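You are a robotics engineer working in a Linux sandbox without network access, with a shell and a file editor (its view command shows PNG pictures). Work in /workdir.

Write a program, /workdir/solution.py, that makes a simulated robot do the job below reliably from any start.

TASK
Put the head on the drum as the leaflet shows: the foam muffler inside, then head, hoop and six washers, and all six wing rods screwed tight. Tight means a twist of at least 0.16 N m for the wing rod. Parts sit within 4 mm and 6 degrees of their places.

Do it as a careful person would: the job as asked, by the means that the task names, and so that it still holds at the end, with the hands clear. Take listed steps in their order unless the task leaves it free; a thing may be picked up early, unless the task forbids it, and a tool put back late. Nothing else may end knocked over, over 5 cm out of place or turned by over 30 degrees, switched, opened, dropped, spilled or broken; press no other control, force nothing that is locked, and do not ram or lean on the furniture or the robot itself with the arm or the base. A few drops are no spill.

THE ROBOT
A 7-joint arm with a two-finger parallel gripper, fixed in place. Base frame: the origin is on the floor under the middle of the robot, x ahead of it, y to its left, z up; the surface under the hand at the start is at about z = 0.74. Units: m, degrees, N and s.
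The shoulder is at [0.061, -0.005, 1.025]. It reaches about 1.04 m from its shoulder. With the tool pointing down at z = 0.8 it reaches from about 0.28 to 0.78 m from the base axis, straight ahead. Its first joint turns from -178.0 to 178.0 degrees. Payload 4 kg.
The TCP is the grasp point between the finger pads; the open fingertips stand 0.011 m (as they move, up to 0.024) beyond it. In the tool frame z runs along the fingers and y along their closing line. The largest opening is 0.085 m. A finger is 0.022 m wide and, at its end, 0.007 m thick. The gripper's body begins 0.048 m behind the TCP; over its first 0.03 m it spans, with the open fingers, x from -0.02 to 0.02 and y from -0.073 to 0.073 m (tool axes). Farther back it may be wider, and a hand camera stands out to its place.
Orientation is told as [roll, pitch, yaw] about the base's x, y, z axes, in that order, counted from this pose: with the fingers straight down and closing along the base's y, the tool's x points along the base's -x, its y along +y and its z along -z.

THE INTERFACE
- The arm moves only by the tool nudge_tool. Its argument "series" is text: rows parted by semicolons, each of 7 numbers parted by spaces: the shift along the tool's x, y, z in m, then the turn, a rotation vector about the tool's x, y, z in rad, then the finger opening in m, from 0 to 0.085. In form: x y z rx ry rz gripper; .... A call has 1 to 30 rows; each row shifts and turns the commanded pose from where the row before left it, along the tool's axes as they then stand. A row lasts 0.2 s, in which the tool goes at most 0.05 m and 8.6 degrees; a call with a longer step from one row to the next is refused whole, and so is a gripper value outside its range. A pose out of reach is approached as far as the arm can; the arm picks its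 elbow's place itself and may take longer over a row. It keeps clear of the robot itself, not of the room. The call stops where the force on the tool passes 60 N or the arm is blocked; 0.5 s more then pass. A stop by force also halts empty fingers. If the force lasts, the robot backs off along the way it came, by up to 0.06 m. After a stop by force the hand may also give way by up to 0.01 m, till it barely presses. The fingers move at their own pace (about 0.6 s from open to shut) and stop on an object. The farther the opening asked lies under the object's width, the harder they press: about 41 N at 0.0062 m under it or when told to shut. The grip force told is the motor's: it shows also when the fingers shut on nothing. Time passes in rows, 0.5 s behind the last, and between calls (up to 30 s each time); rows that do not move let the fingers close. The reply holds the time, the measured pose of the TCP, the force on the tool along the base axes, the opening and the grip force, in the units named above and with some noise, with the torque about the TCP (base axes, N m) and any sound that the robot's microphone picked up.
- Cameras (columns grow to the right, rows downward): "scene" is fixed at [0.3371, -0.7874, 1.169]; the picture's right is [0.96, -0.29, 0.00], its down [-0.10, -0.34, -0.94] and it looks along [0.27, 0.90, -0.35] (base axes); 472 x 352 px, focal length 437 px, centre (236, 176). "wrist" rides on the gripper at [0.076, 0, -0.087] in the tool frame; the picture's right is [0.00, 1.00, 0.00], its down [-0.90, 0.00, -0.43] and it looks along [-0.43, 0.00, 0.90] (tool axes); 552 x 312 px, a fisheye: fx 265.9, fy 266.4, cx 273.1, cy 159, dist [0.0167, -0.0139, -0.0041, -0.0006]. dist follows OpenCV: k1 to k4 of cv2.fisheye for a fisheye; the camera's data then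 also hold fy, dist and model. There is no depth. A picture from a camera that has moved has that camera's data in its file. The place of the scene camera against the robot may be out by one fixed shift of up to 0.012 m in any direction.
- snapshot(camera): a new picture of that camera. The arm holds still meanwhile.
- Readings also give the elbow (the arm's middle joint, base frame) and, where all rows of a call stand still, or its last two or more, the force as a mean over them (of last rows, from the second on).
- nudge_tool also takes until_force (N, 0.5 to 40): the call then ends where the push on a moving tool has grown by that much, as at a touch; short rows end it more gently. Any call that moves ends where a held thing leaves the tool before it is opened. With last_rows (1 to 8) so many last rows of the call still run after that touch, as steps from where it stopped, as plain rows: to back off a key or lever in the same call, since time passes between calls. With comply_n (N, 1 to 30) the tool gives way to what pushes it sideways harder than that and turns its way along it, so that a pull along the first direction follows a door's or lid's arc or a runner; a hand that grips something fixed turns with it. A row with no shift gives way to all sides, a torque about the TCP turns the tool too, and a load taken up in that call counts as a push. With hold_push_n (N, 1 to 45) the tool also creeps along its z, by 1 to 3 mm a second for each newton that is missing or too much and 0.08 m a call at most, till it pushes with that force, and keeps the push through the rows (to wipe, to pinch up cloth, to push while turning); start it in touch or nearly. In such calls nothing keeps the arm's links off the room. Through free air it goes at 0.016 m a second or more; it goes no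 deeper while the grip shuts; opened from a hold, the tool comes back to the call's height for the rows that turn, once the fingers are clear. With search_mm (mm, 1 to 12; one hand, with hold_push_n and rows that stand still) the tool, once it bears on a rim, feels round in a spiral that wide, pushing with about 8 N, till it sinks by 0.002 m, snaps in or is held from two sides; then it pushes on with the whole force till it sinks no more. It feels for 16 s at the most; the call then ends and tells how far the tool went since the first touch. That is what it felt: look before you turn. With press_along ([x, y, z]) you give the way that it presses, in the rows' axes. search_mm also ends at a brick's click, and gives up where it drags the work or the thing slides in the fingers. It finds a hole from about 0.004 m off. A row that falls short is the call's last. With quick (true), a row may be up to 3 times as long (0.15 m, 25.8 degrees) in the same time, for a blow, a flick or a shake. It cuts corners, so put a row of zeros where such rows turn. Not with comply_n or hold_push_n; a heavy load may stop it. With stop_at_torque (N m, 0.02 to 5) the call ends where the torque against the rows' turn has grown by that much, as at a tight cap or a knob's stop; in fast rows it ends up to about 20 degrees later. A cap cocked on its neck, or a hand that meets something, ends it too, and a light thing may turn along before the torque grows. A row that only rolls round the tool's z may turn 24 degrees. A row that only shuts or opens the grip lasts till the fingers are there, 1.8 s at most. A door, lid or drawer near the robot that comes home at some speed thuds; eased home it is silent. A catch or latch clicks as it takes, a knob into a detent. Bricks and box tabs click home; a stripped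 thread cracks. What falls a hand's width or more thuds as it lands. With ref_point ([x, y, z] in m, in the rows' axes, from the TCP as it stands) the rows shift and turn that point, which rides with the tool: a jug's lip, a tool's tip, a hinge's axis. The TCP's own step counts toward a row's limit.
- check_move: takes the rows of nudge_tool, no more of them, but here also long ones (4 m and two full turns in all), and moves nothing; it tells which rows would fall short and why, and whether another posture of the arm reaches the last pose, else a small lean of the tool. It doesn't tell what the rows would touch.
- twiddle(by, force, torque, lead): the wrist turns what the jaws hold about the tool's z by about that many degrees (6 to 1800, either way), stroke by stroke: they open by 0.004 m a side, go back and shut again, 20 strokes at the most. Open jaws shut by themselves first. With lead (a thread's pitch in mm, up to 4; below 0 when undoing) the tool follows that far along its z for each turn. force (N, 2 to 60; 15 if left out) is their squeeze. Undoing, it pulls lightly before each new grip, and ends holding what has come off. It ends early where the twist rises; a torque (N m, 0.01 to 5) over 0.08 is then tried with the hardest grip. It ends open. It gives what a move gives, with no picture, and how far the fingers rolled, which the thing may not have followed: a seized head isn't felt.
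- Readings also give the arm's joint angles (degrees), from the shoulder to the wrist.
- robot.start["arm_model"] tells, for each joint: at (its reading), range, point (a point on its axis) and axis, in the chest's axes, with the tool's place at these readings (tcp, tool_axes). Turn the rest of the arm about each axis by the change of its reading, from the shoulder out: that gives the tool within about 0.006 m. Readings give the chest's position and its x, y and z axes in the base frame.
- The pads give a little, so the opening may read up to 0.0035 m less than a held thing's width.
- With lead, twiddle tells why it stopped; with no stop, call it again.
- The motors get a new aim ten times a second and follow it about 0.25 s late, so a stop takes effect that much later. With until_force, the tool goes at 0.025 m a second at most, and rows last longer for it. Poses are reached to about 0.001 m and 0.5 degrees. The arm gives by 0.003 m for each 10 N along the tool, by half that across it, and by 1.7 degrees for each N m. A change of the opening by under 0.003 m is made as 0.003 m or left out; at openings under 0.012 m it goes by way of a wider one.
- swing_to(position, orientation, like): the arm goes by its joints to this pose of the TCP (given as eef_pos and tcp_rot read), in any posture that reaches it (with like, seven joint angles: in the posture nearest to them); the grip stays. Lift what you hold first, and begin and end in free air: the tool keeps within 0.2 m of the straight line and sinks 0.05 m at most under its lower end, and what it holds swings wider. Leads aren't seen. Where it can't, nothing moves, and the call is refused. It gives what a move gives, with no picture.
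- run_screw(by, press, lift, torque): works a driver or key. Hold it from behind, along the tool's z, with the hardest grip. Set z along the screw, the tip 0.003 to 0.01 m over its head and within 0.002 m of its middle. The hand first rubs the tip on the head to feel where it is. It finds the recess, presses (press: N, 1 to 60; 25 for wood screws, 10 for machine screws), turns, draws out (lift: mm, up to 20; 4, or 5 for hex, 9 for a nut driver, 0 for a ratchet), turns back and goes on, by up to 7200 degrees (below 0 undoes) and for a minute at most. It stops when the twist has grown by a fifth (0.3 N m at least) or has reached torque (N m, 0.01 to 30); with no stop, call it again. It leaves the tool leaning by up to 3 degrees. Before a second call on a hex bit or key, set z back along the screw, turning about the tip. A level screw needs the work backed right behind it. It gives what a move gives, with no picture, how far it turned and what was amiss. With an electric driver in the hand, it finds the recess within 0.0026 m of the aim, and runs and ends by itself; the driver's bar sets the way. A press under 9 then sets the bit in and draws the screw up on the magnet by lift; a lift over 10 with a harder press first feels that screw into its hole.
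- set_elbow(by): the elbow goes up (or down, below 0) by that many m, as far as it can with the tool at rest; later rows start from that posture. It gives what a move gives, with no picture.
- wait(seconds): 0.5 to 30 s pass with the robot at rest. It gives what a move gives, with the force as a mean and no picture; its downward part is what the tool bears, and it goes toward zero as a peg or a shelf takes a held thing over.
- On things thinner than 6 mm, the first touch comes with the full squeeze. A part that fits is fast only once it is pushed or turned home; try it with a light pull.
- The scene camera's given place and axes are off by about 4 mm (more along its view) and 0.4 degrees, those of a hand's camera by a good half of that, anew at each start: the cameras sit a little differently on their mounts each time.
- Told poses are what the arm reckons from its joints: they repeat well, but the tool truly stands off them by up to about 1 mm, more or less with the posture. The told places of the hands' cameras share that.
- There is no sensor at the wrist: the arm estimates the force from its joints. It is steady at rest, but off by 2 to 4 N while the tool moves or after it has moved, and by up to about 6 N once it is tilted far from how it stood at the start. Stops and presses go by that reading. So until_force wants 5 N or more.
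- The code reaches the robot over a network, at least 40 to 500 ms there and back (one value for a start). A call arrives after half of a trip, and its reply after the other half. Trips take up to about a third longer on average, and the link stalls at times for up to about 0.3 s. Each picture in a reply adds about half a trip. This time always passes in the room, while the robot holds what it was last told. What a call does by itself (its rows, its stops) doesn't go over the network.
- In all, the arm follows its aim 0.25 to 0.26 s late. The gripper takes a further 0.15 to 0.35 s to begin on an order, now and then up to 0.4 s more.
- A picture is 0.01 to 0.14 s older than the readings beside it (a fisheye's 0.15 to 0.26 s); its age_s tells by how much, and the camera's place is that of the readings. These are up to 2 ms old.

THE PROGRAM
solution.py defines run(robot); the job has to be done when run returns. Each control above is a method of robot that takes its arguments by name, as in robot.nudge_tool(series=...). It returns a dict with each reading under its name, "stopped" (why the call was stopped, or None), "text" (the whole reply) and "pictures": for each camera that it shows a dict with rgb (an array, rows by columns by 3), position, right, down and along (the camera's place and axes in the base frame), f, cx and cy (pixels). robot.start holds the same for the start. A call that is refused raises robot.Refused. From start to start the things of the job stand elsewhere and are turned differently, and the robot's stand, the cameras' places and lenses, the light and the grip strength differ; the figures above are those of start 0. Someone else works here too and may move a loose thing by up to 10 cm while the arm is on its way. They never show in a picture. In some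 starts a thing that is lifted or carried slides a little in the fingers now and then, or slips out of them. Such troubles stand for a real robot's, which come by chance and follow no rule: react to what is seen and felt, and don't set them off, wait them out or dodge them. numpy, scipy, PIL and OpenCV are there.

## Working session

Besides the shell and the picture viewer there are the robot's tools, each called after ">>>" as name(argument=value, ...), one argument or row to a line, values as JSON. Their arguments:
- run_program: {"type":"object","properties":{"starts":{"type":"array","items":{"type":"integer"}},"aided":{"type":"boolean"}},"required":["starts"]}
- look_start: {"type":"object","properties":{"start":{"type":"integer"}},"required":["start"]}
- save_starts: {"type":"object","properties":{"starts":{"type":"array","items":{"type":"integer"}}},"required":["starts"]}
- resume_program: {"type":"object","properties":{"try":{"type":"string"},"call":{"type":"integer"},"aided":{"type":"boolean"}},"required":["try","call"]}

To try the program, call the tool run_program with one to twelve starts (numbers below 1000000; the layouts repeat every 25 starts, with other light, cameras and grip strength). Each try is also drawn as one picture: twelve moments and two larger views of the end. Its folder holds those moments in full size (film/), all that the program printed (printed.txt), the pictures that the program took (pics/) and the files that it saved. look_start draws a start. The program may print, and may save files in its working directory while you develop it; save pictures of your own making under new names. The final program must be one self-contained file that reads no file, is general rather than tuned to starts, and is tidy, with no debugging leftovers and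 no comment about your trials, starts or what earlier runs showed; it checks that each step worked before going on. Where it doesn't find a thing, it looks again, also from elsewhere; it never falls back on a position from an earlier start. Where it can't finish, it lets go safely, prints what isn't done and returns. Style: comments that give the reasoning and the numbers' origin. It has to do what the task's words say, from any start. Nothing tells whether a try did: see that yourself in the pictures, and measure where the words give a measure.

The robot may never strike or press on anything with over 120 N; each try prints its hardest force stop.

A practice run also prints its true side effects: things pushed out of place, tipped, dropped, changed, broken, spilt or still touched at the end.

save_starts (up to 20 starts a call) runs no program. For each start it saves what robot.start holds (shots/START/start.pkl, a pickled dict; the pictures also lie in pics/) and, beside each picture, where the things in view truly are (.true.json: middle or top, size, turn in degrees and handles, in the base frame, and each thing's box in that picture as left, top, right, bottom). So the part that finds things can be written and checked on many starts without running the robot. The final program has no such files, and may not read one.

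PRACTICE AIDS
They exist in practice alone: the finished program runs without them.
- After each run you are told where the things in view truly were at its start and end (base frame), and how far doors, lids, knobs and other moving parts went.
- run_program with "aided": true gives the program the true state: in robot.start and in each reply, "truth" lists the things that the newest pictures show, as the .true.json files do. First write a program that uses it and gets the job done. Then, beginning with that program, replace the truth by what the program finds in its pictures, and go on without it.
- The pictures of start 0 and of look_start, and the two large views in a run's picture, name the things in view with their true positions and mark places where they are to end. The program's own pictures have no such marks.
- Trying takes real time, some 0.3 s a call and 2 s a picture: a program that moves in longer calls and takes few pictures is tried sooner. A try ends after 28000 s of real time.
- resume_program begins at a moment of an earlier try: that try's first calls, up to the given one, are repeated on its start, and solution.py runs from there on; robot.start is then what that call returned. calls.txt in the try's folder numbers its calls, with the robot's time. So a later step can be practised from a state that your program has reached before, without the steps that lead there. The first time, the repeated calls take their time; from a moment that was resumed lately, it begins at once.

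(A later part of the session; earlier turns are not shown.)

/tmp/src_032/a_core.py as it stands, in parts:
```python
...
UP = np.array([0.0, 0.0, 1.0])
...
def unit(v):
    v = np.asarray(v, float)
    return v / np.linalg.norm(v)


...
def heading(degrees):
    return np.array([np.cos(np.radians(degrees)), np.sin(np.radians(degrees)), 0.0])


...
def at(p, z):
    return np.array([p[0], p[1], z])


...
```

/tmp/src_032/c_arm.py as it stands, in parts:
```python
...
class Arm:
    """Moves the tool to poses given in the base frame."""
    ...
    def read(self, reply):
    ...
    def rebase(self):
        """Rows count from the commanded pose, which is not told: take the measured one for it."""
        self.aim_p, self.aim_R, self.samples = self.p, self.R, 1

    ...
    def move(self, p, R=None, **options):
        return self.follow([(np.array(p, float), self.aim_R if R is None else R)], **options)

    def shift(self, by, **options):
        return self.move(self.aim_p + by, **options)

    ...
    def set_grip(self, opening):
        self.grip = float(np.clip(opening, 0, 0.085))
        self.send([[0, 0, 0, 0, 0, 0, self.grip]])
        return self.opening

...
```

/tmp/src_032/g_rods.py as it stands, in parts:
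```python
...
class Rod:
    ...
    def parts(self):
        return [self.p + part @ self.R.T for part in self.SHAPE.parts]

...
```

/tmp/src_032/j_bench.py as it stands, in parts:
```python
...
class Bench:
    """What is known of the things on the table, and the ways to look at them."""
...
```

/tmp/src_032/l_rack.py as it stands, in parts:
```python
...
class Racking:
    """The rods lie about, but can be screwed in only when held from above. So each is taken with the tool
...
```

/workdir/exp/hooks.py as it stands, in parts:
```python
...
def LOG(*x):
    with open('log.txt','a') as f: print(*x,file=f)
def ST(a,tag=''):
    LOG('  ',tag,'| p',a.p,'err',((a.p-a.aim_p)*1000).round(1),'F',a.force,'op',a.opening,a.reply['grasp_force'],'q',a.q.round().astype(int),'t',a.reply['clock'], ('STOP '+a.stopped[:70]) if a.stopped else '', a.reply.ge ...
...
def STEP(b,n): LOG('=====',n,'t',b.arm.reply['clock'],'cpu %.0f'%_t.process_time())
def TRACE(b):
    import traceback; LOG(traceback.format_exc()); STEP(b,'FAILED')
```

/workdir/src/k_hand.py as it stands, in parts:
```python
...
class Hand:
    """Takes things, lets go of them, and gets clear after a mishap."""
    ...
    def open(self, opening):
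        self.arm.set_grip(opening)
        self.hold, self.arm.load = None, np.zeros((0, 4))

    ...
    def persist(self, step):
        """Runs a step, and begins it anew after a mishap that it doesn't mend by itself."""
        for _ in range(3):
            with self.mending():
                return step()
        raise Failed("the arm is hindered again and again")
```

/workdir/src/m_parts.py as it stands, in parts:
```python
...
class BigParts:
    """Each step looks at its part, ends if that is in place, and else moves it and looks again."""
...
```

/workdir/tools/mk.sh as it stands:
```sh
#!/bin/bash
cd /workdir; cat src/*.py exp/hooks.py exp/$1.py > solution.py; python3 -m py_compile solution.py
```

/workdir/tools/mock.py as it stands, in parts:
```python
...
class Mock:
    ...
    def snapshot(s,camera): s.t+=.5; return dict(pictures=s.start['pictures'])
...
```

```bash
cd /workdir && cat > exp/k6.py <<'E'
def run(robot):
    bench = Bench(robot); hand = Hand(bench); racking = Racking(hand); parts = BigParts(hand, racking)
    try:
        for n,s in (("finding",bench.first_look),("muffler",parts.muffler_in),("head",parts.head_on)):
            STEP(bench,n); hand.persist(s)
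        STEP(bench,'DONE')
    except Exception as e:
        TRACE(bench); print('FAILED',e)
E
tools/mk.sh k6
```

```text
(no output)
```

>>> run_program(
  starts=[263,255,264,265,271,274,281,280],
  aided=true,
)

```text
start 263: the program ran to its end; ended at 221 s after 153 calls; force stops 0; side effects: none; picture: runs/034_start263/film.png
truly, at the start (base frame, m): drum head middle [0.68, 0.46, 0.794], turned -90.0 degrees; foam muffler middle [0.437, 0.048, 0.77], turned 75.0 degrees; sleeve washer middle [0.516, -0.015, 0.773], turned -90.0 degrees; drum hoop middle [0.683, -0.13, 0.769], turned -90.0 degrees; sleeve washer middle [0.516, -0.06, 0.773], turned -90.0 degrees; sleeve washer middle [0.516, -0.15, 0.773], turned -90.0 degrees; sleeve washer middle [0.516, -0.105, 0.773], turned -90.0 degrees; sleeve washer middle [0.516, -0.195, 0.773], turned -90.0 degrees; sleeve washer middle [0.516, -0.24, 0.773], turned -90.0 degrees; wing rod middle [0.459, 0.454, 0.746], turned 143.0 degrees; wing rod middle [0.46, 0.589, 0.747], turned 31.0 degrees; wing rod middle [0.455, 0.513, 0.747], turned -95.0 degrees; wing rod middle [0.455, 0.335, 0.747], turned -72.0 degrees; wing rod middle [0.458, 0.422, 0.747], turned -90.0 degrees; wing rod middle [0.516, 0.382, 0.79], turned 0.0 degrees; drum work board middle [0.658, 0.165, 0.769], turned -90.0 degrees
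truly, at the end (base frame, m): drum head middle [0.693, 0.164, 0.824], turned -107.0 degrees; sleeve washer middle [0.516, -0.015, 0.773], turned -90.0 degrees; drum hoop middle [0.683, -0.13, 0.769], turned -90.0 degrees; sleeve washer middle [0.516, -0.06, 0.773], turned -90.0 degrees; sleeve washer middle [0.516, -0.15, 0.773], turned -90.0 degrees; sleeve washer middle [0.516, -0.105, 0.773], turned -90.0 degrees; sleeve washer middle [0.516, -0.195, 0.773], turned -90.0 degrees; sleeve washer middle [0.516, -0.24, 0.773], turned -90.0 degrees; wing rod middle [0.459, 0.454, 0.746], turned 143.0 degrees; wing rod middle [0.46, 0.589, 0.747], turned 31.0 degrees; wing rod middle [0.455, 0.513, 0.747], turned -95.0 degrees; wing rod middle [0.455, 0.335, 0.747], turned -72.0 degrees; wing rod middle [0.458, 0.422, 0.747], turned -90.0 degrees; wing rod middle [0.516, 0.382, 0.79], turned 0.0 degrees; drum shell middle [0.693, 0.165, 0.791], turned -90.0 degrees; drum work board middle [0.658, 0.165, 0.769], turned -90.0 degrees

start 255: the program ran to its end; ended at 263 s after 182 calls; force stops 0; side effects: none; picture: runs/034_start255/film.png
truly, at the start (base frame, m): drum head middle [0.226, 0.806, 0.794], turned -45.0 degrees; foam muffler middle [0.409, 0.4, 0.784], turned -135.0 degrees; sleeve washer middle [0.446, 0.354, 0.773], turned -45.0 degrees; drum hoop middle [0.646, 0.391, 0.769], turned -45.0 degrees; sleeve washer middle [0.478, 0.323, 0.773], turned -45.0 degrees; sleeve washer middle [0.542, 0.259, 0.773], turned -45.0 degrees; sleeve washer middle [0.51, 0.291, 0.773], turned -45.0 degrees; sleeve washer middle [0.573, 0.227, 0.773], turned -45.0 degrees; sleeve washer middle [0.605, 0.195, 0.773], turned -45.0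 degrees; wing rod middle [0.118, 0.655, 0.789], turned -58.0 degrees; wing rod middle [0.037, 0.7, 0.751], turned -23.0 degrees; wing rod middle [0.071, 0.622, 0.747], turned 70.0 degrees; wing rod middle [0.183, 0.534, 0.747], turned -74.0 degrees; wing rod middle [0.017, 0.803, 0.757], turned 25.0 degrees
truly, at the end (base frame, m): drum head middle [0.444, 0.607, 0.824], turned -31.0 degrees; sleeve washer middle [0.446, 0.354, 0.773], turned -45.0 degrees; drum hoop middle [0.646, 0.391, 0.769], turned -45.0 degrees; sleeve washer middle [0.478, 0.323, 0.773], turned -45.0 degrees; sleeve washer middle [0.542, 0.259, 0.773], turned -45.0 degrees; sleeve washer middle [0.51, 0.291, 0.773], turned -45.0 degrees; sleeve washer middle [0.573, 0.227, 0.773], turned -45.0 degrees; sleeve washer middle [0.605, 0.195, 0.773], turned -45.0 degrees; wing rod middle [0.118, 0.655, 0.789], turned -58.0 degrees; wing rod middle [0.035, 0.703, 0.751], turned -18.0 degrees; wing rod middle [0.071, 0.622, 0.747], turned 70.0 degrees; wing rod middle [0.183, 0.534, 0.747], turned -74.0 degrees; wing rod middle [0.017, 0.803, 0.757], turned 25.0 degrees; wing rod middle [0.194, 0.656, 0.761], turned -148.0 degrees; drum shell middle [0.444, 0.607, 0.791], turned -45.0 degrees; drum work board middle [0.419, 0.582, 0.769], turned -45.0 degrees

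start 264: the program ran to its end; ended at 280 s after 182 calls; force stops 0; side effects: none; picture: runs/034_start264/film.png
truly, at the start (base frame, m): drum head middle [0.68, 0.26, 0.794], turned -90.0 degrees; foam muffler middle [0.427, -0.157, 0.767], turned -89.0 degrees; sleeve washer middle [0.516, -0.215, 0.773], turned -90.0 degrees; drum hoop middle [0.683, -0.33, 0.769], turned -90.0 degrees; sleeve washer middle [0.516, -0.26, 0.773], turned -90.0 degrees; sleeve washer middle [0.516, -0.35, 0.773], turned -90.0 degrees; sleeve washer middle [0.516, -0.305, 0.773], turned -90.0 degrees; sleeve washer middle [0.516, -0.395, 0.773], turned -90.0 degrees; sleeve washer middle [0.516, -0.44, 0.773], turned -90.0 degrees; wing rod middle [0.459, 0.139, 0.747], turned 132.0 degrees; wing rod middle [0.464, 0.369, 0.747], turned -5.0 degrees; wing rod middle [0.368, 0.25, 0.747], turned -26.0 degrees; wing rod middle [0.552, 0.119, 0.761], turned 132.0 degrees; wing rod middle [0.474, 0.23, 0.747], turned -22.0 degrees; wing rod middle [0.476, 0.289, 0.747], turned -30.0 degrees; drum work board middle [0.658, -0.035, 0.769], turned -90.0 degrees
truly, at the end (base frame, m): drum head middle [0.692, -0.036, 0.824], turned -107.0 degrees; sleeve washer middle [0.516, -0.215, 0.773], turned -90.0 degrees; drum hoop middle [0.683, -0.33, 0.769], turned -90.0 degrees; sleeve washer middle [0.516, -0.26, 0.773], turned -90.0 degrees; sleeve washer middle [0.516, -0.35, 0.773], turned -90.0 degrees; sleeve washer middle [0.516, -0.305, 0.773], turned -90.0 degrees; sleeve washer middle [0.516, -0.395, 0.773], turned -90.0 degrees; sleeve washer middle [0.516, -0.44, 0.773], turned -90.0 degrees; wing rod middle [0.459, 0.139, 0.747], turned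 132.0 degrees; wing rod middle [0.464, 0.369, 0.747], turned -5.0 degrees; wing rod middle [0.368, 0.25, 0.747], turned -26.0 degrees; wing rod middle [0.552, 0.119, 0.761], turned 132.0 degrees; wing rod middle [0.474, 0.23, 0.747], turned -22.0 degrees; wing rod middle [0.476, 0.289, 0.747], turned -30.0 degrees; drum work board middle [0.658, -0.035, 0.769], turned -90.0 degrees; drum shell middle [0.693, -0.035, 0.791], turned -90.0 degrees

start 265: the program ran to its end; ended at 224 s after 155 calls; force stops 0; side effects: none; picture: runs/034_start265/film.png
truly, at the start (base frame, m): drum head middle [0.68, 0.46, 0.794], turned -90.0 degrees; foam muffler middle [0.526, 0.065, 0.784], turned -90.0 degrees; sleeve washer middle [0.516, -0.015, 0.773], turned -90.0 degrees; drum hoop middle [0.683, -0.13, 0.769], turned -90.0 degrees; sleeve washer middle [0.516, -0.06, 0.773], turned -90.0 degrees; sleeve washer middle [0.516, -0.15, 0.773], turned -90.0 degrees; sleeve washer middle [0.516, -0.105, 0.773], turned -90.0 degrees; sleeve washer middle [0.516, -0.195, 0.773], turned -90.0 degrees; sleeve washer middle [0.516, -0.24, 0.773], turned -90.0 degrees; wing rod middle [0.429, 0.509, 0.746], turned -177.0 degrees; wing rod middle [0.497, 0.532, 0.789], turned 83.0 degrees; wing rod middle [0.47, 0.565, 0.748], turned -139.0 degrees; wing rod middle [0.598, 0.323, 0.761], turned -108.0 degrees; wing rod middle [0.45, 0.501, 0.747], turned 6.0 degrees; wing rod middle [0.469, 0.417, 0.747], turned 6.0 degrees; drum shell middle [0.693, 0.165, 0.791], turned -90.0 degrees
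truly, at the end (base frame, m): drum head middle [0.693, 0.164, 0.824], turned -108.0 degrees; sleeve washer middle [0.516, -0.015, 0.773], turned -90.0 degrees; drum hoop middle [0.683, -0.13, 0.769], turned -90.0 degrees; sleeve washer middle [0.516, -0.06, 0.773], turned -90.0 degrees; sleeve washer middle [0.516, -0.15, 0.773], turned -90.0 degrees; sleeve washer middle [0.516, -0.105, 0.773], turned -90.0 degrees; sleeve washer middle [0.516, -0.195, 0.773], turned -90.0 degrees; sleeve washer middle [0.516, -0.24, 0.773], turned -90.0 degrees; wing rod middle [0.429, 0.509, 0.746], turned -177.0 degrees; wing rod middle [0.497, 0.532, 0.789], turned 83.0 degrees; wing rod middle [0.469, 0.565, 0.748], turned -139.0 degrees; wing rod middle [0.598, 0.323, 0.761], turned -108.0 degrees; wing rod middle [0.45, 0.501, 0.747], turned 6.0 degrees; wing rod middle [0.469, 0.417, 0.747], turned 6.0 degrees; drum shell middle [0.693, 0.165, 0.791], turned -90.0 degrees; drum work board middle [0.658, 0.165, 0.769], turned -90.0 degrees

start 271: the program ran to its end; ended at 241 s after 161 calls; force stops 0; side effects: none; picture: runs/034_start271/film.png
truly, at the start (base frame, m): drum head middle [0.68, 0.46, 0.794], turned -90.0 degrees; foam muffler middle [0.533, 0.067, 0.784], turned -89.0 degrees; sleeve washer middle [0.516, -0.015, 0.773], turned -90.0 degrees; drum hoop middle [0.683, -0.13, 0.769], turned -90.0 degrees; sleeve washer middle [0.516, -0.06, 0.773], turned -90.0 degrees; sleeve washer middle [0.516, -0.15, 0.773], turned -90.0 degrees; sleeve washer middle [0.516, -0.105, 0.773], turned -90.0 degrees; sleeve washer middle [0.516, -0.195, 0.773], turned -90.0 degrees; sleeve washer middle [0.516, -0.24, 0.773], turned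 -90.0 degrees; wing rod middle [0.49, 0.606, 0.747], turned -40.0 degrees; wing rod middle [0.462, 0.485, 0.747], turned -128.0 degrees; wing rod middle [0.465, 0.422, 0.75], turned -82.0 degrees; wing rod middle [0.475, 0.041, 0.752], turned -101.0 degrees; wing rod middle [0.516, 0.476, 0.79], turned 0.0 degrees; wing rod middle [0.631, 0.322, 0.761], turned -55.0 degrees; orange band t-shirt middle [0.62, -0.449, 0.775], its own corners (two of the hem, then the upper outer ends) [[0.624, -0.369, 0.742], [0.643, -0.444, 0.741], [0.522, -0.466, 0.741], [0.693, -0.389, 0.743]], the middle of its top edge [0.567, -0.541, 0.742], 17% lying open
truly, at the end (base frame, m): drum head middle [0.694, 0.164, 0.824], turned -99.0 degrees; sleeve washer middle [0.516, -0.015, 0.773], turned -90.0 degrees; drum hoop middle [0.683, -0.13, 0.769], turned -90.0 degrees; sleeve washer middle [0.516, -0.06, 0.773], turned -90.0 degrees; sleeve washer middle [0.516, -0.15, 0.773], turned -90.0 degrees; sleeve washer middle [0.516, -0.105, 0.773], turned -90.0 degrees; sleeve washer middle [0.516, -0.195, 0.773], turned -90.0 degrees; sleeve washer middle [0.516, -0.24, 0.773], turned -90.0 degrees; wing rod middle [0.49, 0.606, 0.747], turned -40.0 degrees; wing rod middle [0.462, 0.485, 0.747], turned -128.0 degrees; wing rod middle [0.465, 0.422, 0.75], turned -82.0 degrees; wing rod middle [0.475, 0.041, 0.752], turned -100.0 degrees; wing rod middle [0.516, 0.476, 0.79], turned 0.0 degrees; wing rod middle [0.631, 0.322, 0.761], turned -55.0 degrees; drum shell middle [0.693, 0.165, 0.791], turned -90.0 degrees; drum work board middle [0.658, 0.165, 0.769], turned -90.0 degrees

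start 274: the program ran to its end; ended at 223 s after 155 calls; force stops 0; side effects: none; picture: runs/034_start274/film.png
truly, at the start (base frame, m): drum head middle [0.73, 0.31, 0.794], turned -90.0 degrees; foam muffler middle [0.512, -0.097, 0.777], turned 150.0 degrees; sleeve washer middle [0.566, -0.165, 0.773], turned -90.0 degrees; drum hoop middle [0.733, -0.28, 0.769], turned -90.0 degrees; sleeve washer middle [0.566, -0.21, 0.773], turned -90.0 degrees; sleeve washer middle [0.566, -0.3, 0.773], turned -90.0 degrees; sleeve washer middle [0.566, -0.255, 0.773], turned -90.0 degrees; sleeve washer middle [0.566, -0.345, 0.773], turned -90.0 degrees; sleeve washer middle [0.566, -0.39, 0.773], turned -90.0 degrees; wing rod middle [0.539, 0.366, 0.772], turned -63.0 degrees; wing rod middle [0.555, 0.473, 0.746], turned 142.0 degrees; wing rod middle [0.45, 0.42, 0.747], turned -24.0 degrees; wing rod middle [0.633, 0.169, 0.761], turned -8.0 degrees; wing rod middle [0.457, 0.234, 0.747], turned 108.0 degrees; wing rod middle [0.511, 0.215, 0.751], turned -176.0 degrees
truly, at the end (base frame, m): drum head middle [0.743, 0.014, 0.824], turned -113.0 degrees; sleeve washer middle [0.566, -0.165, 0.773], turned -90.0 degrees; drum hoop middle [0.733, -0.28, 0.769], turned -90.0 degrees; sleeve washer middle [0.566, -0.21, 0.773], turned -90.0 degrees; sleeve washer middle [0.566, -0.3, 0.773], turned -90.0 degrees; sleeve washer middle [0.566, -0.255, 0.773], turned -90.0 degrees; sleeve washer middle [0.566, -0.345, 0.773], turned -90.0 degrees; sleeve washer middle [0.566, -0.39, 0.773], turned -90.0 degrees; wing rod middle [0.539, 0.366, 0.772], turned -63.0 degrees; wing rod middle [0.555, 0.473, 0.746], turned 142.0 degrees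; wing rod middle [0.45, 0.42, 0.747], turned -24.0 degrees; wing rod middle [0.633, 0.169, 0.761], turned -8.0 degrees; wing rod middle [0.457, 0.234, 0.747], turned 108.0 degrees; wing rod middle [0.512, 0.215, 0.75], turned -176.0 degrees; drum shell middle [0.743, 0.015, 0.791], turned -90.0 degrees; drum work board middle [0.708, 0.015, 0.769], turned -90.0 degrees

start 281: the program ran to its end; ended at 223 s after 164 calls; force stops 0; side effects: none; picture: runs/034_start281/film.png
truly, at the start (base frame, m): drum head middle [0.806, -0.226, 0.794], turned -135.0 degrees; foam muffler middle [0.534, -0.172, 0.77], turned 3.0 degrees; sleeve washer middle [0.354, -0.446, 0.773], turned -135.0 degrees; drum hoop middle [0.391, -0.646, 0.769], turned -135.0 degrees; sleeve washer middle [0.322, -0.478, 0.773], turned -135.0 degrees; sleeve washer middle [0.259, -0.542, 0.773], turned -135.0 degrees; sleeve washer middle [0.291, -0.51, 0.773], turned -135.0 degrees; sleeve washer middle [0.227, -0.573, 0.773], turned -135.0 degrees; sleeve washer middle [0.195, -0.605, 0.773], turned -135.0 degrees; wing rod middle [0.594, -0.083, 0.747], turned 108.0 degrees; wing rod middle [0.71, 0.017, 0.747], turned -68.0 degrees; wing rod middle [0.735, -0.066, 0.79], turned -45.0 degrees; wing rod middle [0.602, -0.199, 0.79], turned -45.0 degrees; wing rod middle [0.661, -0.071, 0.747], turned -87.0 degrees; wing rod middle [0.591, -0.15, 0.747], turned 104.0 degrees; drum work board middle [0.582, -0.419, 0.769], turned -135.0 degrees
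truly, at the end (base frame, m): drum head middle [0.607, -0.444, 0.824], turned -157.0 degrees; sleeve washer middle [0.354, -0.446, 0.773], turned -135.0 degrees; drum hoop middle [0.391, -0.646, 0.769], turned -135.0 degrees; sleeve washer middle [0.322, -0.478, 0.773], turned -135.0 degrees; sleeve washer middle [0.259, -0.542, 0.773], turned -135.0 degrees; sleeve washer middle [0.291, -0.51, 0.773], turned -135.0 degrees; sleeve washer middle [0.227, -0.573, 0.773], turned -135.0 degrees; sleeve washer middle [0.195, -0.605, 0.773], turned -135.0 degrees; wing rod middle [0.594, -0.083, 0.747], turned 108.0 degrees; wing rod middle [0.71, 0.017, 0.747], turned -68.0 degrees; wing rod middle [0.735, -0.066, 0.79], turned -45.0 degrees; wing rod middle [0.602, -0.199, 0.79], turned -45.0 degrees; wing rod middle [0.661, -0.071, 0.747], turned -87.0 degrees; wing rod middle [0.591, -0.15, 0.747], turned 104.0 degrees; drum shell middle [0.607, -0.444, 0.791], turned -135.0 degrees; drum work board middle [0.582, -0.419, 0.769], turned -135.0 degrees

start 280: the program ran to its end; ended at 259 s after 153 calls; force stops 0; side effects: none; picture: runs/034_start280/film.png
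truly, at the start (base frame, m): drum head middle [0.226, 0.806, 0.794], turned -45.0 degrees; foam muffler middle [0.409, 0.4, 0.784], turned -135.0 degrees; sleeve washer middle [0.446, 0.354, 0.773], turned -45.0 degrees; drum hoop middle [0.646, 0.391, 0.769], turned -45.0 degrees; sleeve washer middle [0.478, 0.323, 0.773], turned -45.0 degrees; sleeve washer middle [0.542, 0.259, 0.773], turned -45.0 degrees; sleeve washer middle [0.51, 0.291, 0.773], turned -45.0 degrees; sleeve washer middle [0.573, 0.227, 0.773], turned -45.0 degrees; sleeve washer middle [0.605, 0.195, 0.773], turned -45.0 degrees; wing rod middle [0.118, 0.655, 0.789], turned -58.0 degrees; wing rod middle [0.037, 0.701, 0.751], turned -23.0 degrees; wing rod middle [0.071, 0.622, 0.747], turned 70.0 degrees; wing rod middle [0.183, 0.534, 0.747], turned -74.0 degrees; wing rod middle [0.194, 0.656, 0.761], turned -148.0 degrees
truly, at the end (base frame, m): drum head middle [0.444, 0.607, 0.824], turned -31.0 degrees; sleeve washer middle [0.446, 0.354, 0.773], turned -45.0 degrees; drum hoop middle [0.646, 0.391, 0.769], turned -45.0 degrees; sleeve washer middle [0.478, 0.323, 0.773], turned -45.0 degrees; sleeve washer middle [0.542, 0.259, 0.773], turned -45.0 degrees; sleeve washer middle [0.51, 0.291, 0.773], turned -45.0 degrees; sleeve washer middle [0.573, 0.227, 0.773], turned -45.0 degrees; sleeve washer middle [0.605, 0.195, 0.773], turned -45.0 degrees; wing rod middle [0.118, 0.655, 0.789], turned -58.0 degrees; wing rod middle [0.035, 0.703, 0.751], turned -19.0 degrees; wing rod middle [0.071, 0.622, 0.747], turned 70.0 degrees; wing rod middle [0.183, 0.534, 0.747], turned -74.0 degrees; wing rod middle [0.017, 0.803, 0.757], turned 25.0 degrees; wing rod middle [0.194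, 0.656, 0.761], turned -148.0 degrees; drum shell middle [0.444, 0.607, 0.791], turned -45.0 degrees; drum work board middle [0.419, 0.582, 0.769], turned -45.0 degrees
```

```bash
cd /workdir; for d in runs/034_*; do echo $d; grep -E "PLAN head|in hand|head over|head down|shoved|MISHAP" $d/log.txt | sed 's/  */ /g' | cut -c1-130; done
```

```text
runs/034_start255
MISHAP the move was stopped: stopped in row 7: the held thing left the tool; the commanded pose is now the measured one t 124.5
PLAN head az 63 dip 23 to 77
 in hand shot 33 head true-model [ 1.7 -0.9 -2.6] tilt 9/7.0 yaw -3.2
 head over | p [0.4975 0.5198 0.8536] err [-0.4 0.3 0.5] F [-2.3 2.4 1.2] op 0.0133 35.5 q [ 20 81 -9 49 -71 88 -140] t 237.2 
 head down | p [0.5056 0.5074 0.8529] err [-0.2 0.6 -0.2] F [-0.5 5.6 2.1] op 0.0133 35.9 q [ 19 82 -9 48 -71 90 -140] t 238.5 
runs/034_start263
PLAN head az 60 dip 23 to 43
 in hand shot 28 head true-model [ 1.2 -0.6 0.2] tilt 8/7.0 yaw -0.0
 head over | p [0.6165 0.0941 0.8521] err [ 0.3 0.1 -1. ] F [-2.5 0.1 0.8] op 0.0132 42.0 q [ -5 66 18 121 57 -100 86] t 192.6 
 head down | p [0.6062 0.0844 0.8531] err [1. 0.6 0. ] F [1.2 1.7 0.8] op 0.0132 42.2 q [ -9 66 16 122 60 -100 89] t 194.0 
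runs/034_start264
PLAN head az 60 dip 23 to 43
 in hand shot 33 head true-model [ 0.4 -0.5 0.4] tilt 8/6.9 yaw -0.2
 head over | p [ 0.6167 -0.1045 0.8518] err [-0.2 0.7 -1.3] F [-1.3 -3.7 -0.9] op 0.0133 32.1 q [ -37 66 10 101 -96 91 -104] t 251
 head down | p [ 0.6063 -0.1151 0.8535] err [0.4 0.3 0.4] F [ 1.1 -1.1 2.4] op 0.0133 31.6 q [ -38 66 11 101 -95 92 -104] t 253.2 
runs/034_start265
PLAN head az 60 dip 30 to 43
 in hand shot 28 head true-model [ 3.1 -0.2 1.2] tilt 7/7.0 yaw -1.0
 head over | p [0.6172 0.095 0.8525] err [ 0.3 0.2 -0.6] F [-0.6 3.6 -0.4] op 0.0137 25.7 q [-14 65 7 121 60 -92 92] t 195.2 
 head down | p [0.6064 0.0848 0.8526] err [ 0.5 0.2 -0.5] F [ 1.4 4.5 -0.8] op 0.0137 26.3 q [-15 65 8 122 62 -93 92] t 196.7 
runs/034_start271
PLAN head az 52 dip 23 to 43
 in hand shot 29 head true-model [ 2.2 -0.1 2.3] tilt 7/7.0 yaw 8.0
 head over | p [0.6146 0.0924 0.8531] err [-0.5 -1.1 0. ] F [ 0.8 -0.7 -1.5] op 0.0132 29.5 q [-11 65 11 121 59 -94 90] t 210.3 
 head down | p [0.6043 0.0839 0.8533] err [0.2 0.6 0.2] F [ 1.9 2.3 -1.5] op 0.0132 30.2 q [-13 65 12 122 61 -96 91] t 211.8 
runs/034_start274
PLAN head az 64 dip 30 to 43
 in hand shot 28 head true-model [ 2.9 -3.1 -2.6] tilt 9/7.1 yaw -6.3
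 head over | p [ 0.6677 -0.0553 0.8534] err [0.6 0.9 0.3] F [-1.4 0.1 3.6] op 0.0137 30.5 q [ -33 67 3 99 -102 84 -105] t 193.3 
 head down | p [ 0.6568 -0.0639 0.8529] err [ 0.7 2.6 -0.2] F [-0.6 3.8 3.1] op 0.0137 30.7 q [ -34 67 4 99 -100 85 -105] t 194.8 
runs/034_start280
PLAN head az 63 dip 23 to 77
 in hand shot 28 head true-model [0.7 1.4 0.6] tilt 8/7.1 yaw -3.4
 head over | p [0.4987 0.5186 0.8527] err [-0.3 0.5 -0.4] F [0.9 3.3 0.4] op 0.0133 30.7 q [ 20 81 -9 49 -71 88 -140] t 227.3 
 head down | p [0.5072 0.5061 0.8534] err [0.2 0.7 0.3] F [-0.1 5.2 -2. ] op 0.0133 30.5 q [ 19 82 -8 48 -70 90 -141] t 228.9 
runs/034_start281
PLAN head az 65 dip 30 to 43
 in hand shot 30 head true-model [ 1.2 -0.3 -0.5] tilt 8/7.0 yaw -5.2
 head over | p [ 0.5037 -0.4396 0.8523] err [ 0.6 0.3 -0.8] F [5.2 6.5 0.9] op 0.0137 20.7 q [ -74 66 -2 102 -107 78 -101] t 195.1
 head down | p [ 0.4884 -0.4394 0.8524] err [ 0.3 -0. -0.7] F [4.4 5. 1.7] op 0.0137 21.1 q [ -75 66 -1 103 -106 79 -101] t 196.5 
```

```bash
cd /workdir && cat > exp/k5.py <<'E'
def run(robot):
    def show(tag):
        rep=robot.snapshot(camera='wrist'); ST(a,tag)
        LOG('     ',[(t['name'],t['centre'],t.get('tilt')) for t in rep.get('truth',[]) if 'drum' in t['name'] or 'muff' in t['name']])
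    a=Arm.__new__(Arm); a.robot=robot; a.read(robot.start); a.grip=0; a.load=np.zeros((0,4)); a.rebase()
    show('start'); R=a.R; back=-unit(at(R[:,2],0)); p=np.array([0.6166,0.0941,0.853])
    a.move(p+UP*0.065); show('hover')
    a.move(p,step=0.008,until_force=12); show('over')
    a.shift(0.015*back,step=0.004); show('down')
    a.set_grip(0.026); a.shift(-R[:,2]*0.03,step=0.004); a.shift(unit(UP+0.4*back)*.05,step=.012); show('end')
E
tools/mk.sh k5
```

```text
(no output)
```

>>> resume_program(
  try="032_start263",
  call=135,
  aided=true,
)

```text
start 263: the program ran to its end; ended at 207 s after 11 calls; force stops 0; side effects: none; picture: runs/035_start263/film.png
truly, at the start (base frame, m): drum head middle [0.68, 0.46, 0.794], turned -90.0 degrees; foam muffler middle [0.437, 0.048, 0.77], turned 75.0 degrees; sleeve washer middle [0.516, -0.015, 0.773], turned -90.0 degrees; drum hoop middle [0.683, -0.13, 0.769], turned -90.0 degrees; sleeve washer middle [0.516, -0.06, 0.773], turned -90.0 degrees; sleeve washer middle [0.516, -0.15, 0.773], turned -90.0 degrees; sleeve washer middle [0.516, -0.105, 0.773], turned -90.0 degrees; sleeve washer middle [0.516, -0.195, 0.773], turned -90.0 degrees; sleeve washer middle [0.516, -0.24, 0.773], turned -90.0 degrees; wing rod middle [0.459, 0.454, 0.746], turned 143.0 degrees; wing rod middle [0.46, 0.589, 0.747], turned 31.0 degrees; wing rod middle [0.455, 0.513, 0.747], turned -95.0 degrees; wing rod middle [0.455, 0.335, 0.747], turned -72.0 degrees; wing rod middle [0.458, 0.422, 0.747], turned -90.0 degrees; wing rod middle [0.516, 0.382, 0.79], turned 0.0 degrees; drum work board middle [0.658, 0.165, 0.769], turned -90.0 degrees
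truly, at the end (base frame, m): drum head middle [0.66, 0.133, 0.831], turned -107.0 degrees; sleeve washer middle [0.516, -0.015, 0.773], turned -90.0 degrees; drum hoop middle [0.683, -0.13, 0.769], turned -90.0 degrees; sleeve washer middle [0.516, -0.06, 0.773], turned -90.0 degrees; sleeve washer middle [0.516, -0.15, 0.773], turned -90.0 degrees; sleeve washer middle [0.516, -0.105, 0.773], turned -90.0 degrees; sleeve washer middle [0.516, -0.195, 0.773], turned -90.0 degrees; sleeve washer middle [0.516, -0.24, 0.773], turned -90.0 degrees; wing rod middle [0.459, 0.454, 0.746], turned 143.0 degrees; wing rod middle [0.46, 0.589, 0.747], turned 31.0 degrees; wing rod middle [0.455, 0.513, 0.747], turned -95.0 degrees; wing rod middle [0.455, 0.335, 0.747], turned -72.0 degrees; wing rod middle [0.458, 0.422, 0.747], turned -90.0 degrees; wing rod middle [0.516, 0.382, 0.79], turned 0.0 degrees; drum shell middle [0.698, 0.17, 0.791], turned -91.0 degrees; drum work board middle [0.658, 0.165, 0.769], turned -90.0 degrees
```

```bash
cd /workdir && cat runs/035_start263/log.txt | cut -c1-200
```

```text
   start | p [0.6074 0.0852 0.9311] err [0. 0. 0.] F [-0.6 -0.6  2.1] op 0.0132 41.7 q [-14  52  10 126  63 -89  84] t 196.5  
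      [('drum head', [0.688, 0.16, 0.89], 23), ('foam muffler', [0.693, 0.165, 0.796], 0), ('drum hoop', [0.683, -0.13, 0.769], 0), ('drum shell', [0.693, 0.165, 0.791], 0)]
   hover | p [0.6119 0.0889 0.9296] err [-4.7 -5.2 11.6] F [-18.  -11.8  21.7] op 0.0116 41.4 q [-14  54   9 124  62 -91  86] t 197.6  
      [('drum head', [0.682, 0.153, 0.867], 37), ('foam muffler', [0.693, 0.165, 0.796], 0), ('drum hoop', [0.683, -0.13, 0.769], 0), ('drum shell', [0.693, 0.165, 0.791], 0)]
   over | p [0.6116 0.0862 0.9247] err [0. 0. 0.] F [-2.1 -3.   5.2] op 0.0116 41.6 q [-15  56   9 124  63 -92  88] t 199.1 STOP stopped in row 2: the force on the tool changed by as much as was aske 
      [('drum head', [0.681, 0.152, 0.865], 35), ('foam muffler', [0.698, 0.169, 0.796], 0), ('drum hoop', [0.683, -0.13, 0.769], 0), ('drum shell', [0.698, 0.17, 0.791], 0)]
   down | p [0.6011 0.0772 0.9237] err [ 0.5  1.2 -1. ] F [0.6 1.3 2.3] op 0.0116 42.0 q [-16  56   9 125  65 -94  89] t 200.8  
      [('drum head', [0.671, 0.143, 0.864], 36), ('foam muffler', [0.696, 0.168, 0.797], 2), ('drum hoop', [0.683, -0.13, 0.769], 0), ('drum shell', [0.698, 0.17, 0.791], 0)]
   end | p [0.5654 0.0439 0.9735] err [ 0.1  1.  -1.3] F [-0.8 -0.4  1.6] op 0.026 0.1 q [-21  47  13 130  73 -93  85] t 206.2  
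      [('drum head', [0.66, 0.133, 0.831], 9), ('foam muffler', [0.697, 0.169, 0.796], 0), ('drum hoop', [0.683, -0.13, 0.769], 0), ('drum shell', [0.698, 0.17, 0.791], 0)]
```

```bash
cd /workdir && cat > exp/k5.py <<'E'
def run(robot):
    def show(tag):
        rep=robot.snapshot(camera='wrist'); ST(a,tag)
        LOG('     ',[(t['name'],t['centre'],t.get('tilt')) for t in rep.get('truth',[]) if 'head' in t['name'] or 'muff' in t['name'] or 'shell' in t['name']])
    a=Arm.__new__(Arm); a.robot=robot; a.read(robot.start); a.grip=0; a.load=np.zeros((0,4)); a.rebase()
    show('start'); R=a.R; back=-unit(at(R[:,2],0)); p=np.array([0.6166,0.0941,0.853])+0.012*back
    a.shift(UP*0.04)
    A,B=p-0.045*back+UP*0.11,p-0.012*back
    a.move(A); show('hover')
    for f in (.4,.6,.8,1):
        a.move(A+(B-A)*f,step=0.008,until_force=15); show('over %.1f'%f)
    a.shift(0.015*back,step=0.004); show('down')
    a.set_grip(0.026); a.shift(-R[:,2]*0.03,step=0.004); a.shift(unit(UP+0.4*back)*.05,step=.012); show('end')
E
tools/mk.sh k5
```

```text
(no output)
```

>>> resume_program(
  try="032_start263",
  call=135,
  aided=true,
)

```text
start 263: the program ran to its end; ended at 214 s after 18 calls; force stops 0; side effects: none; picture: runs/036_start263/film.png
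truly, at the start (base frame, m): drum head middle [0.68, 0.46, 0.794], turned -90.0 degrees; foam muffler middle [0.437, 0.048, 0.77], turned 75.0 degrees; sleeve washer middle [0.516, -0.015, 0.773], turned -90.0 degrees; drum hoop middle [0.683, -0.13, 0.769], turned -90.0 degrees; sleeve washer middle [0.516, -0.06, 0.773], turned -90.0 degrees; sleeve washer middle [0.516, -0.15, 0.773], turned -90.0 degrees; sleeve washer middle [0.516, -0.105, 0.773], turned -90.0 degrees; sleeve washer middle [0.516, -0.195, 0.773], turned -90.0 degrees; sleeve washer middle [0.516, -0.24, 0.773], turned -90.0 degrees; wing rod middle [0.459, 0.454, 0.746], turned 143.0 degrees; wing rod middle [0.46, 0.589, 0.747], turned 31.0 degrees; wing rod middle [0.455, 0.513, 0.747], turned -95.0 degrees; wing rod middle [0.455, 0.335, 0.747], turned -72.0 degrees; wing rod middle [0.458, 0.422, 0.747], turned -90.0 degrees; wing rod middle [0.516, 0.382, 0.79], turned 0.0 degrees; drum work board middle [0.658, 0.165, 0.769], turned -90.0 degrees
truly, at the end (base frame, m): drum head middle [0.693, 0.164, 0.824], turned -107.0 degrees; sleeve washer middle [0.516, -0.015, 0.773], turned -90.0 degrees; drum hoop middle [0.683, -0.13, 0.769], turned -90.0 degrees; sleeve washer middle [0.516, -0.06, 0.773], turned -90.0 degrees; sleeve washer middle [0.516, -0.15, 0.773], turned -90.0 degrees; sleeve washer middle [0.516, -0.105, 0.773], turned -90.0 degrees; sleeve washer middle [0.516, -0.195, 0.773], turned -90.0 degrees; sleeve washer middle [0.516, -0.24, 0.773], turned -90.0 degrees; wing rod middle [0.459, 0.454, 0.746], turned 143.0 degrees; wing rod middle [0.46, 0.589, 0.747], turned 31.0 degrees; wing rod middle [0.455, 0.513, 0.747], turned -95.0 degrees; wing rod middle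 [0.455, 0.335, 0.747], turned -72.0 degrees; wing rod middle [0.458, 0.422, 0.747], turned -90.0 degrees; wing rod middle [0.516, 0.382, 0.79], turned 0.0 degrees; drum shell middle [0.693, 0.165, 0.791], turned -90.0 degrees; drum work board middle [0.658, 0.165, 0.769], turned -90.0 degrees
```

```bash
cd /workdir && cat runs/036_start263/log.txt | cut -c1-200
```

```text
   start | p [0.6074 0.0852 0.931 ] err [0. 0. 0.] F [-0.6 -0.6  1.9] op 0.0132 41.8 q [-14  52  10 126  63 -89  84] t 196.5  
      [('drum head', [0.694, 0.165, 0.913], 9), ('foam muffler', [0.693, 0.165, 0.796], 0), ('drum shell', [0.693, 0.165, 0.791], 0)]
   hover | p [0.6401 0.1177 0.9627] err [-0.6  1.1 -0.3] F [-1.  -0.6  0. ] op 0.0132 42.1 q [ -9  48   8 122  58 -83  78] t 198.8  
      [('drum head', [0.726, 0.197, 0.945], 9), ('foam muffler', [0.693, 0.165, 0.796], 0), ('drum shell', [0.693, 0.165, 0.791], 0)]
   over 0.4 | p [0.6307 0.108  0.9192] err [-0.4  0.4  0.2] F [-0.5  0.4  0.4] op 0.0132 41.9 q [-10  54   8 122  59 -87  83] t 201.4  
      [('drum head', [0.717, 0.188, 0.901], 9), ('foam muffler', [0.693, 0.165, 0.796], 0), ('drum shell', [0.693, 0.165, 0.791], 0)]
   over 0.6 | p [0.626  0.1041 0.8976] err [-0.2  1.   0.6] F [-0.1 -1.2  1. ] op 0.0132 42.1 q [-10  58   9 122  59 -89  86] t 203.3  
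      [('drum head', [0.712, 0.184, 0.878], 9), ('foam muffler', [0.693, 0.165, 0.796], 0), ('drum shell', [0.693, 0.165, 0.791], 0)]
   over 0.8 | p [0.6219 0.0987 0.875 ] err [0.5 0.1 0. ] F [-0.3  0.8  0. ] op 0.0132 41.8 q [-12  61   9 122  59 -91  88] t 205.1  
      [('drum head', [0.708, 0.178, 0.857], 9), ('foam muffler', [0.693, 0.165, 0.796], 0), ('drum shell', [0.693, 0.165, 0.791], 0)]
   over 1.0 | p [0.6169 0.0947 0.8544] err [0.3 0.6 1.4] F [-1.5 -0.2  2.6] op 0.0132 42.3 q [-12  65   9 121  60 -93  91] t 206.9  
      [('drum head', [0.703, 0.175, 0.837], 9), ('foam muffler', [0.693, 0.165, 0.796], 0), ('drum shell', [0.693, 0.165, 0.791], 0)]
   down | p [0.6066 0.0852 0.8536] err [1.  1.3 0.6] F [1.2 2.6 1.6] op 0.0132 41.4 q [-14  66  10 122  62 -94  92] t 208.6  
      [('drum head', [0.693, 0.165, 0.837], 8), ('foam muffler', [0.693, 0.165, 0.796], 0), ('drum shell', [0.693, 0.165, 0.791], 0)]
   end | p [0.5697 0.0508 0.9044] err [-0.6 -0.   1.3] F [-0.6 -0.2  1.6] op 0.0264 0.2 q [-18  57  14 128  70 -96  90] t 214.1  
      [('drum head', [0.693, 0.164, 0.824], 0), ('foam muffler', [0.693, 0.165, 0.796], 0), ('drum shell', [0.693, 0.165, 0.791], 0)]
```

```bash
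cd /workdir && python3 - <<'E'
s=open('exp/k5.py').read()
s=s.replace("    a.shift(UP*0.04)\n","    a.shift(back*0.008); a.shift(UP*0.09,step=.01); show('up')\n")
open('exp/k5.py','w').write(s)
E
tools/mk.sh k5
```

```text
(no output)
```

>>> resume_program(
  try="032_start263",
  call=136,
  aided=true,
)

```text
start 263: the program ran to its end; ended at 217 s after 20 calls; force stops 0; side effects: tom head is still touched; picture: runs/037_start263/film.png
truly, at the start (base frame, m): drum head middle [0.68, 0.46, 0.794], turned -90.0 degrees; foam muffler middle [0.437, 0.048, 0.77], turned 75.0 degrees; sleeve washer middle [0.516, -0.015, 0.773], turned -90.0 degrees; drum hoop middle [0.683, -0.13, 0.769], turned -90.0 degrees; sleeve washer middle [0.516, -0.06, 0.773], turned -90.0 degrees; sleeve washer middle [0.516, -0.15, 0.773], turned -90.0 degrees; sleeve washer middle [0.516, -0.105, 0.773], turned -90.0 degrees; sleeve washer middle [0.516, -0.195, 0.773], turned -90.0 degrees; sleeve washer middle [0.516, -0.24, 0.773], turned -90.0 degrees; wing rod middle [0.459, 0.454, 0.746], turned 143.0 degrees; wing rod middle [0.46, 0.589, 0.747], turned 31.0 degrees; wing rod middle [0.455, 0.513, 0.747], turned -95.0 degrees; wing rod middle [0.455, 0.335, 0.747], turned -72.0 degrees; wing rod middle [0.458, 0.422, 0.747], turned -90.0 degrees; wing rod middle [0.516, 0.382, 0.79], turned 0.0 degrees; drum work board middle [0.658, 0.165, 0.769], turned -90.0 degrees
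truly, at the end (base frame, m): drum head middle [0.643, 0.116, 0.912], turned -98.0 degrees; foam muffler middle [0.674, 0.146, 0.809], turned 110.0 degrees; sleeve washer middle [0.516, -0.015, 0.773], turned -90.0 degrees; drum hoop middle [0.683, -0.13, 0.769], turned -90.0 degrees; sleeve washer middle [0.516, -0.06, 0.773], turned -90.0 degrees; sleeve washer middle [0.516, -0.15, 0.773], turned -90.0 degrees; sleeve washer middle [0.516, -0.105, 0.773], turned -90.0 degrees; sleeve washer middle [0.516, -0.195, 0.773], turned -90.0 degrees; sleeve washer middle [0.516, -0.24, 0.773], turned -90.0 degrees; wing rod middle [0.459, 0.454, 0.746], turned 143.0 degrees; wing rod middle [0.46, 0.589, 0.747], turned 31.0 degrees; wing rod middle [0.455, 0.513, 0.747], turned -95.0 degrees; wing rod middle [0.455, 0.335, 0.747], turned -72.0 degrees; wing rod middle [0.458, 0.422, 0.747], turned -90.0 degrees; wing rod middle [0.516, 0.382, 0.79], turned 0.0 degrees; drum shell middle [0.696, 0.168, 0.791], turned -91.0 degrees
```

```bash
cd /workdir && cat runs/037_start263/log.txt | cut -c1-160
```

```text
   start | p [0.6044 0.0791 0.8868] err [0. 0. 0.] F [-11.9 -10.3   8.4] op 0.0128 41.7 q [-15  61  10 124  63 -94  90] t 197.5  
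      [('drum head', [0.684, 0.157, 0.855], 18), ('foam muffler', [0.696, 0.168, 0.796], 0), ('drum shell', [0.696, 0.168, 0.791], 0)]
   up | p [0.6028 0.082  0.9731] err [ 4.3  8.3 -3.7] F [-0.2 -1.1  1.9] op 0.01 42.1 q [-14  45  11 127  65 -86  79] t 201.1  
      [('drum head', [0.66, 0.136, 0.895], 49), ('foam muffler', [0.686, 0.16, 0.805], 25), ('drum shell', [0.696, 0.168, 0.791], 0)]
   hover | p [0.6441 0.1207 0.9628] err [ 3.2  4.2 -0.2] F [-6.  -7.3  9.2] op 0.0096 41.9 q [ -8  48   9 122  58 -82  78] t 202.4  
      [('drum head', [0.695, 0.168, 0.879], 55), ('foam muffler', [0.696, 0.168, 0.796], 0), ('drum shell', [0.696, 0.168, 0.791], 0)]
   over 0.4 | p [0.6407 0.1171 0.9594] err [0. 0. 0.] F [-4.9 -1.3  3.1] op 0.0096 42.1 q [ -9  49   8 122  58 -85  80] t 204.2 STOP stopped in row 3: the force
      [('drum head', [0.694, 0.167, 0.878], 52), ('foam muffler', [0.696, 0.168, 0.796], 0), ('drum shell', [0.696, 0.168, 0.791], 0)]
   over 0.6 | p [0.6368 0.1131 0.9546] err [0. 0. 0.] F [-2.5 -3.1  2.9] op 0.0096 41.8 q [-10  52   8 122  58 -88  82] t 206.0 STOP stopped in row 3: the force
      [('drum head', [0.693, 0.165, 0.877], 50), ('foam muffler', [0.696, 0.168, 0.796], 0), ('drum shell', [0.696, 0.168, 0.791], 0)]
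   over 0.8 | p [0.6329 0.1099 0.9502] err [0. 0. 0.] F [-1.4 -1.5  1.7] op 0.0096 42.3 q [-11  54   7 122  58 -91  84] t 207.7 STOP stopped in row 3: the force
      [('drum head', [0.691, 0.164, 0.875], 47), ('foam muffler', [0.696, 0.168, 0.796], 0), ('drum shell', [0.696, 0.168, 0.791], 0)]
   over 1.0 | p [0.6303 0.1077 0.9468] err [0. 0. 0.] F [-2.7 -3.1  4. ] op 0.0096 41.4 q [-12  56   6 122  59 -93  86] t 209.4 STOP stopped in row 3: the force
      [('drum head', [0.69, 0.163, 0.874], 46), ('foam muffler', [0.696, 0.168, 0.796], 0), ('drum shell', [0.696, 0.168, 0.791], 0)]
   down | p [0.6193 0.0972 0.9458] err [ 0.  -0.3 -1. ] F [-1.4  0.   1.8] op 0.0096 42.2 q [-14  56   7 124  61 -94  87] t 211.2  
      [('drum head', [0.68, 0.152, 0.873], 46), ('foam muffler', [0.696, 0.168, 0.796], 0), ('drum shell', [0.696, 0.168, 0.791], 0)]
   end | p [0.584  0.0642 0.9958] err [ 0.3 -0.5 -0.6] F [-0.2 -2.3  0.3] op 0.0264 0.2 q [-19  47  10 129  68 -95  84] t 216.8  
      [('drum head', [0.643, 0.116, 0.912], 48), ('foam muffler', [0.674, 0.146, 0.809], 62), ('drum shell', [0.696, 0.168, 0.791], 0)]
```

```bash
cd /workdir && cat > exp/k5.py <<'E'
def run(robot):
    def show(tag):
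        rep=robot.snapshot(camera='wrist'); ST(a,tag)
        LOG('     ',[(t['name'],t['centre'],t.get('tilt')) for t in rep.get('truth',[]) if 'head' in t['name'] or 'muff' in t['name'] or 'shell' in t['name']])
    a=Arm.__new__(Arm); a.robot=robot; a.read(robot.start); a.grip=0; a.load=np.zeros((0,4)); a.rebase()
    show('start'); R=a.R; back=-unit(at(R[:,2],0)); p=np.array([0.6166,0.0941,0.853])+0.008*back
    a.shift(back*0.008); a.shift(UP*0.17,step=.01); show('up')
    def arc(t):
        c,s,_=heading(t)-heading(7)
        return p+0.214*(c*back+s*UP)-(0.012+0.013*s)*back
    a.move(at(arc(55),1.05)); show('over')
    for t in (55,47,39,31,23,15,7):
        a.move(arc(t),step=0.01); show('arc %d'%t)
    a.shift(0.015*back,step=0.004); show('down')
    a.set_grip(0.026); a.shift(-R[:,2]*0.03,step=0.004); a.shift(unit(UP+0.4*back)*.05,step=.012); show('end')
E
tools/mk.sh k5
```

```text
(no output)
```

>>> resume_program(
  try="032_start263",
  call=136,
  aided=true,
)

```text
start 263: the program ran to its end; ended at 223 s after 26 calls; force stops 0; side effects: none; picture: runs/038_start263/film.png
truly, at the start (base frame, m): drum head middle [0.68, 0.46, 0.794], turned -90.0 degrees; foam muffler middle [0.437, 0.048, 0.77], turned 75.0 degrees; sleeve washer middle [0.516, -0.015, 0.773], turned -90.0 degrees; drum hoop middle [0.683, -0.13, 0.769], turned -90.0 degrees; sleeve washer middle [0.516, -0.06, 0.773], turned -90.0 degrees; sleeve washer middle [0.516, -0.15, 0.773], turned -90.0 degrees; sleeve washer middle [0.516, -0.105, 0.773], turned -90.0 degrees; sleeve washer middle [0.516, -0.195, 0.773], turned -90.0 degrees; sleeve washer middle [0.516, -0.24, 0.773], turned -90.0 degrees; wing rod middle [0.459, 0.454, 0.746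], turned 143.0 degrees; wing rod middle [0.46, 0.589, 0.747], turned 31.0 degrees; wing rod middle [0.455, 0.513, 0.747], turned -95.0 degrees; wing rod middle [0.455, 0.335, 0.747], turned -72.0 degrees; wing rod middle [0.458, 0.422, 0.747], turned -90.0 degrees; wing rod middle [0.516, 0.382, 0.79], turned 0.0 degrees; drum work board middle [0.658, 0.165, 0.769], turned -90.0 degrees
truly, at the end (base frame, m): drum head middle [0.697, 0.173, 0.834], turned -107.0 degrees; sleeve washer middle [0.516, -0.015, 0.773], turned -90.0 degrees; drum hoop middle [0.683, -0.13, 0.769], turned -90.0 degrees; sleeve washer middle [0.516, -0.06, 0.773], turned -90.0 degrees; sleeve washer middle [0.516, -0.15, 0.773], turned -90.0 degrees; sleeve washer middle [0.516, -0.105, 0.773], turned -90.0 degrees; sleeve washer middle [0.516, -0.195, 0.773], turned -90.0 degrees; sleeve washer middle [0.516, -0.24, 0.773], turned -90.0 degrees; wing rod middle [0.459, 0.454, 0.746], turned 143.0 degrees; wing rod middle [0.46, 0.589, 0.747], turned 31.0 degrees; wing rod middle [0.455, 0.513, 0.747], turned -95.0 degrees; wing rod middle [0.455, 0.335, 0.747], turned -72.0 degrees; wing rod middle [0.458, 0.422, 0.747], turned -90.0 degrees; wing rod middle [0.516, 0.382, 0.79], turned 0.0 degrees; drum shell middle [0.696, 0.168, 0.791], turned -91.0 degrees; drum work board middle [0.658, 0.165, 0.769], turned -90.0 degrees
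```

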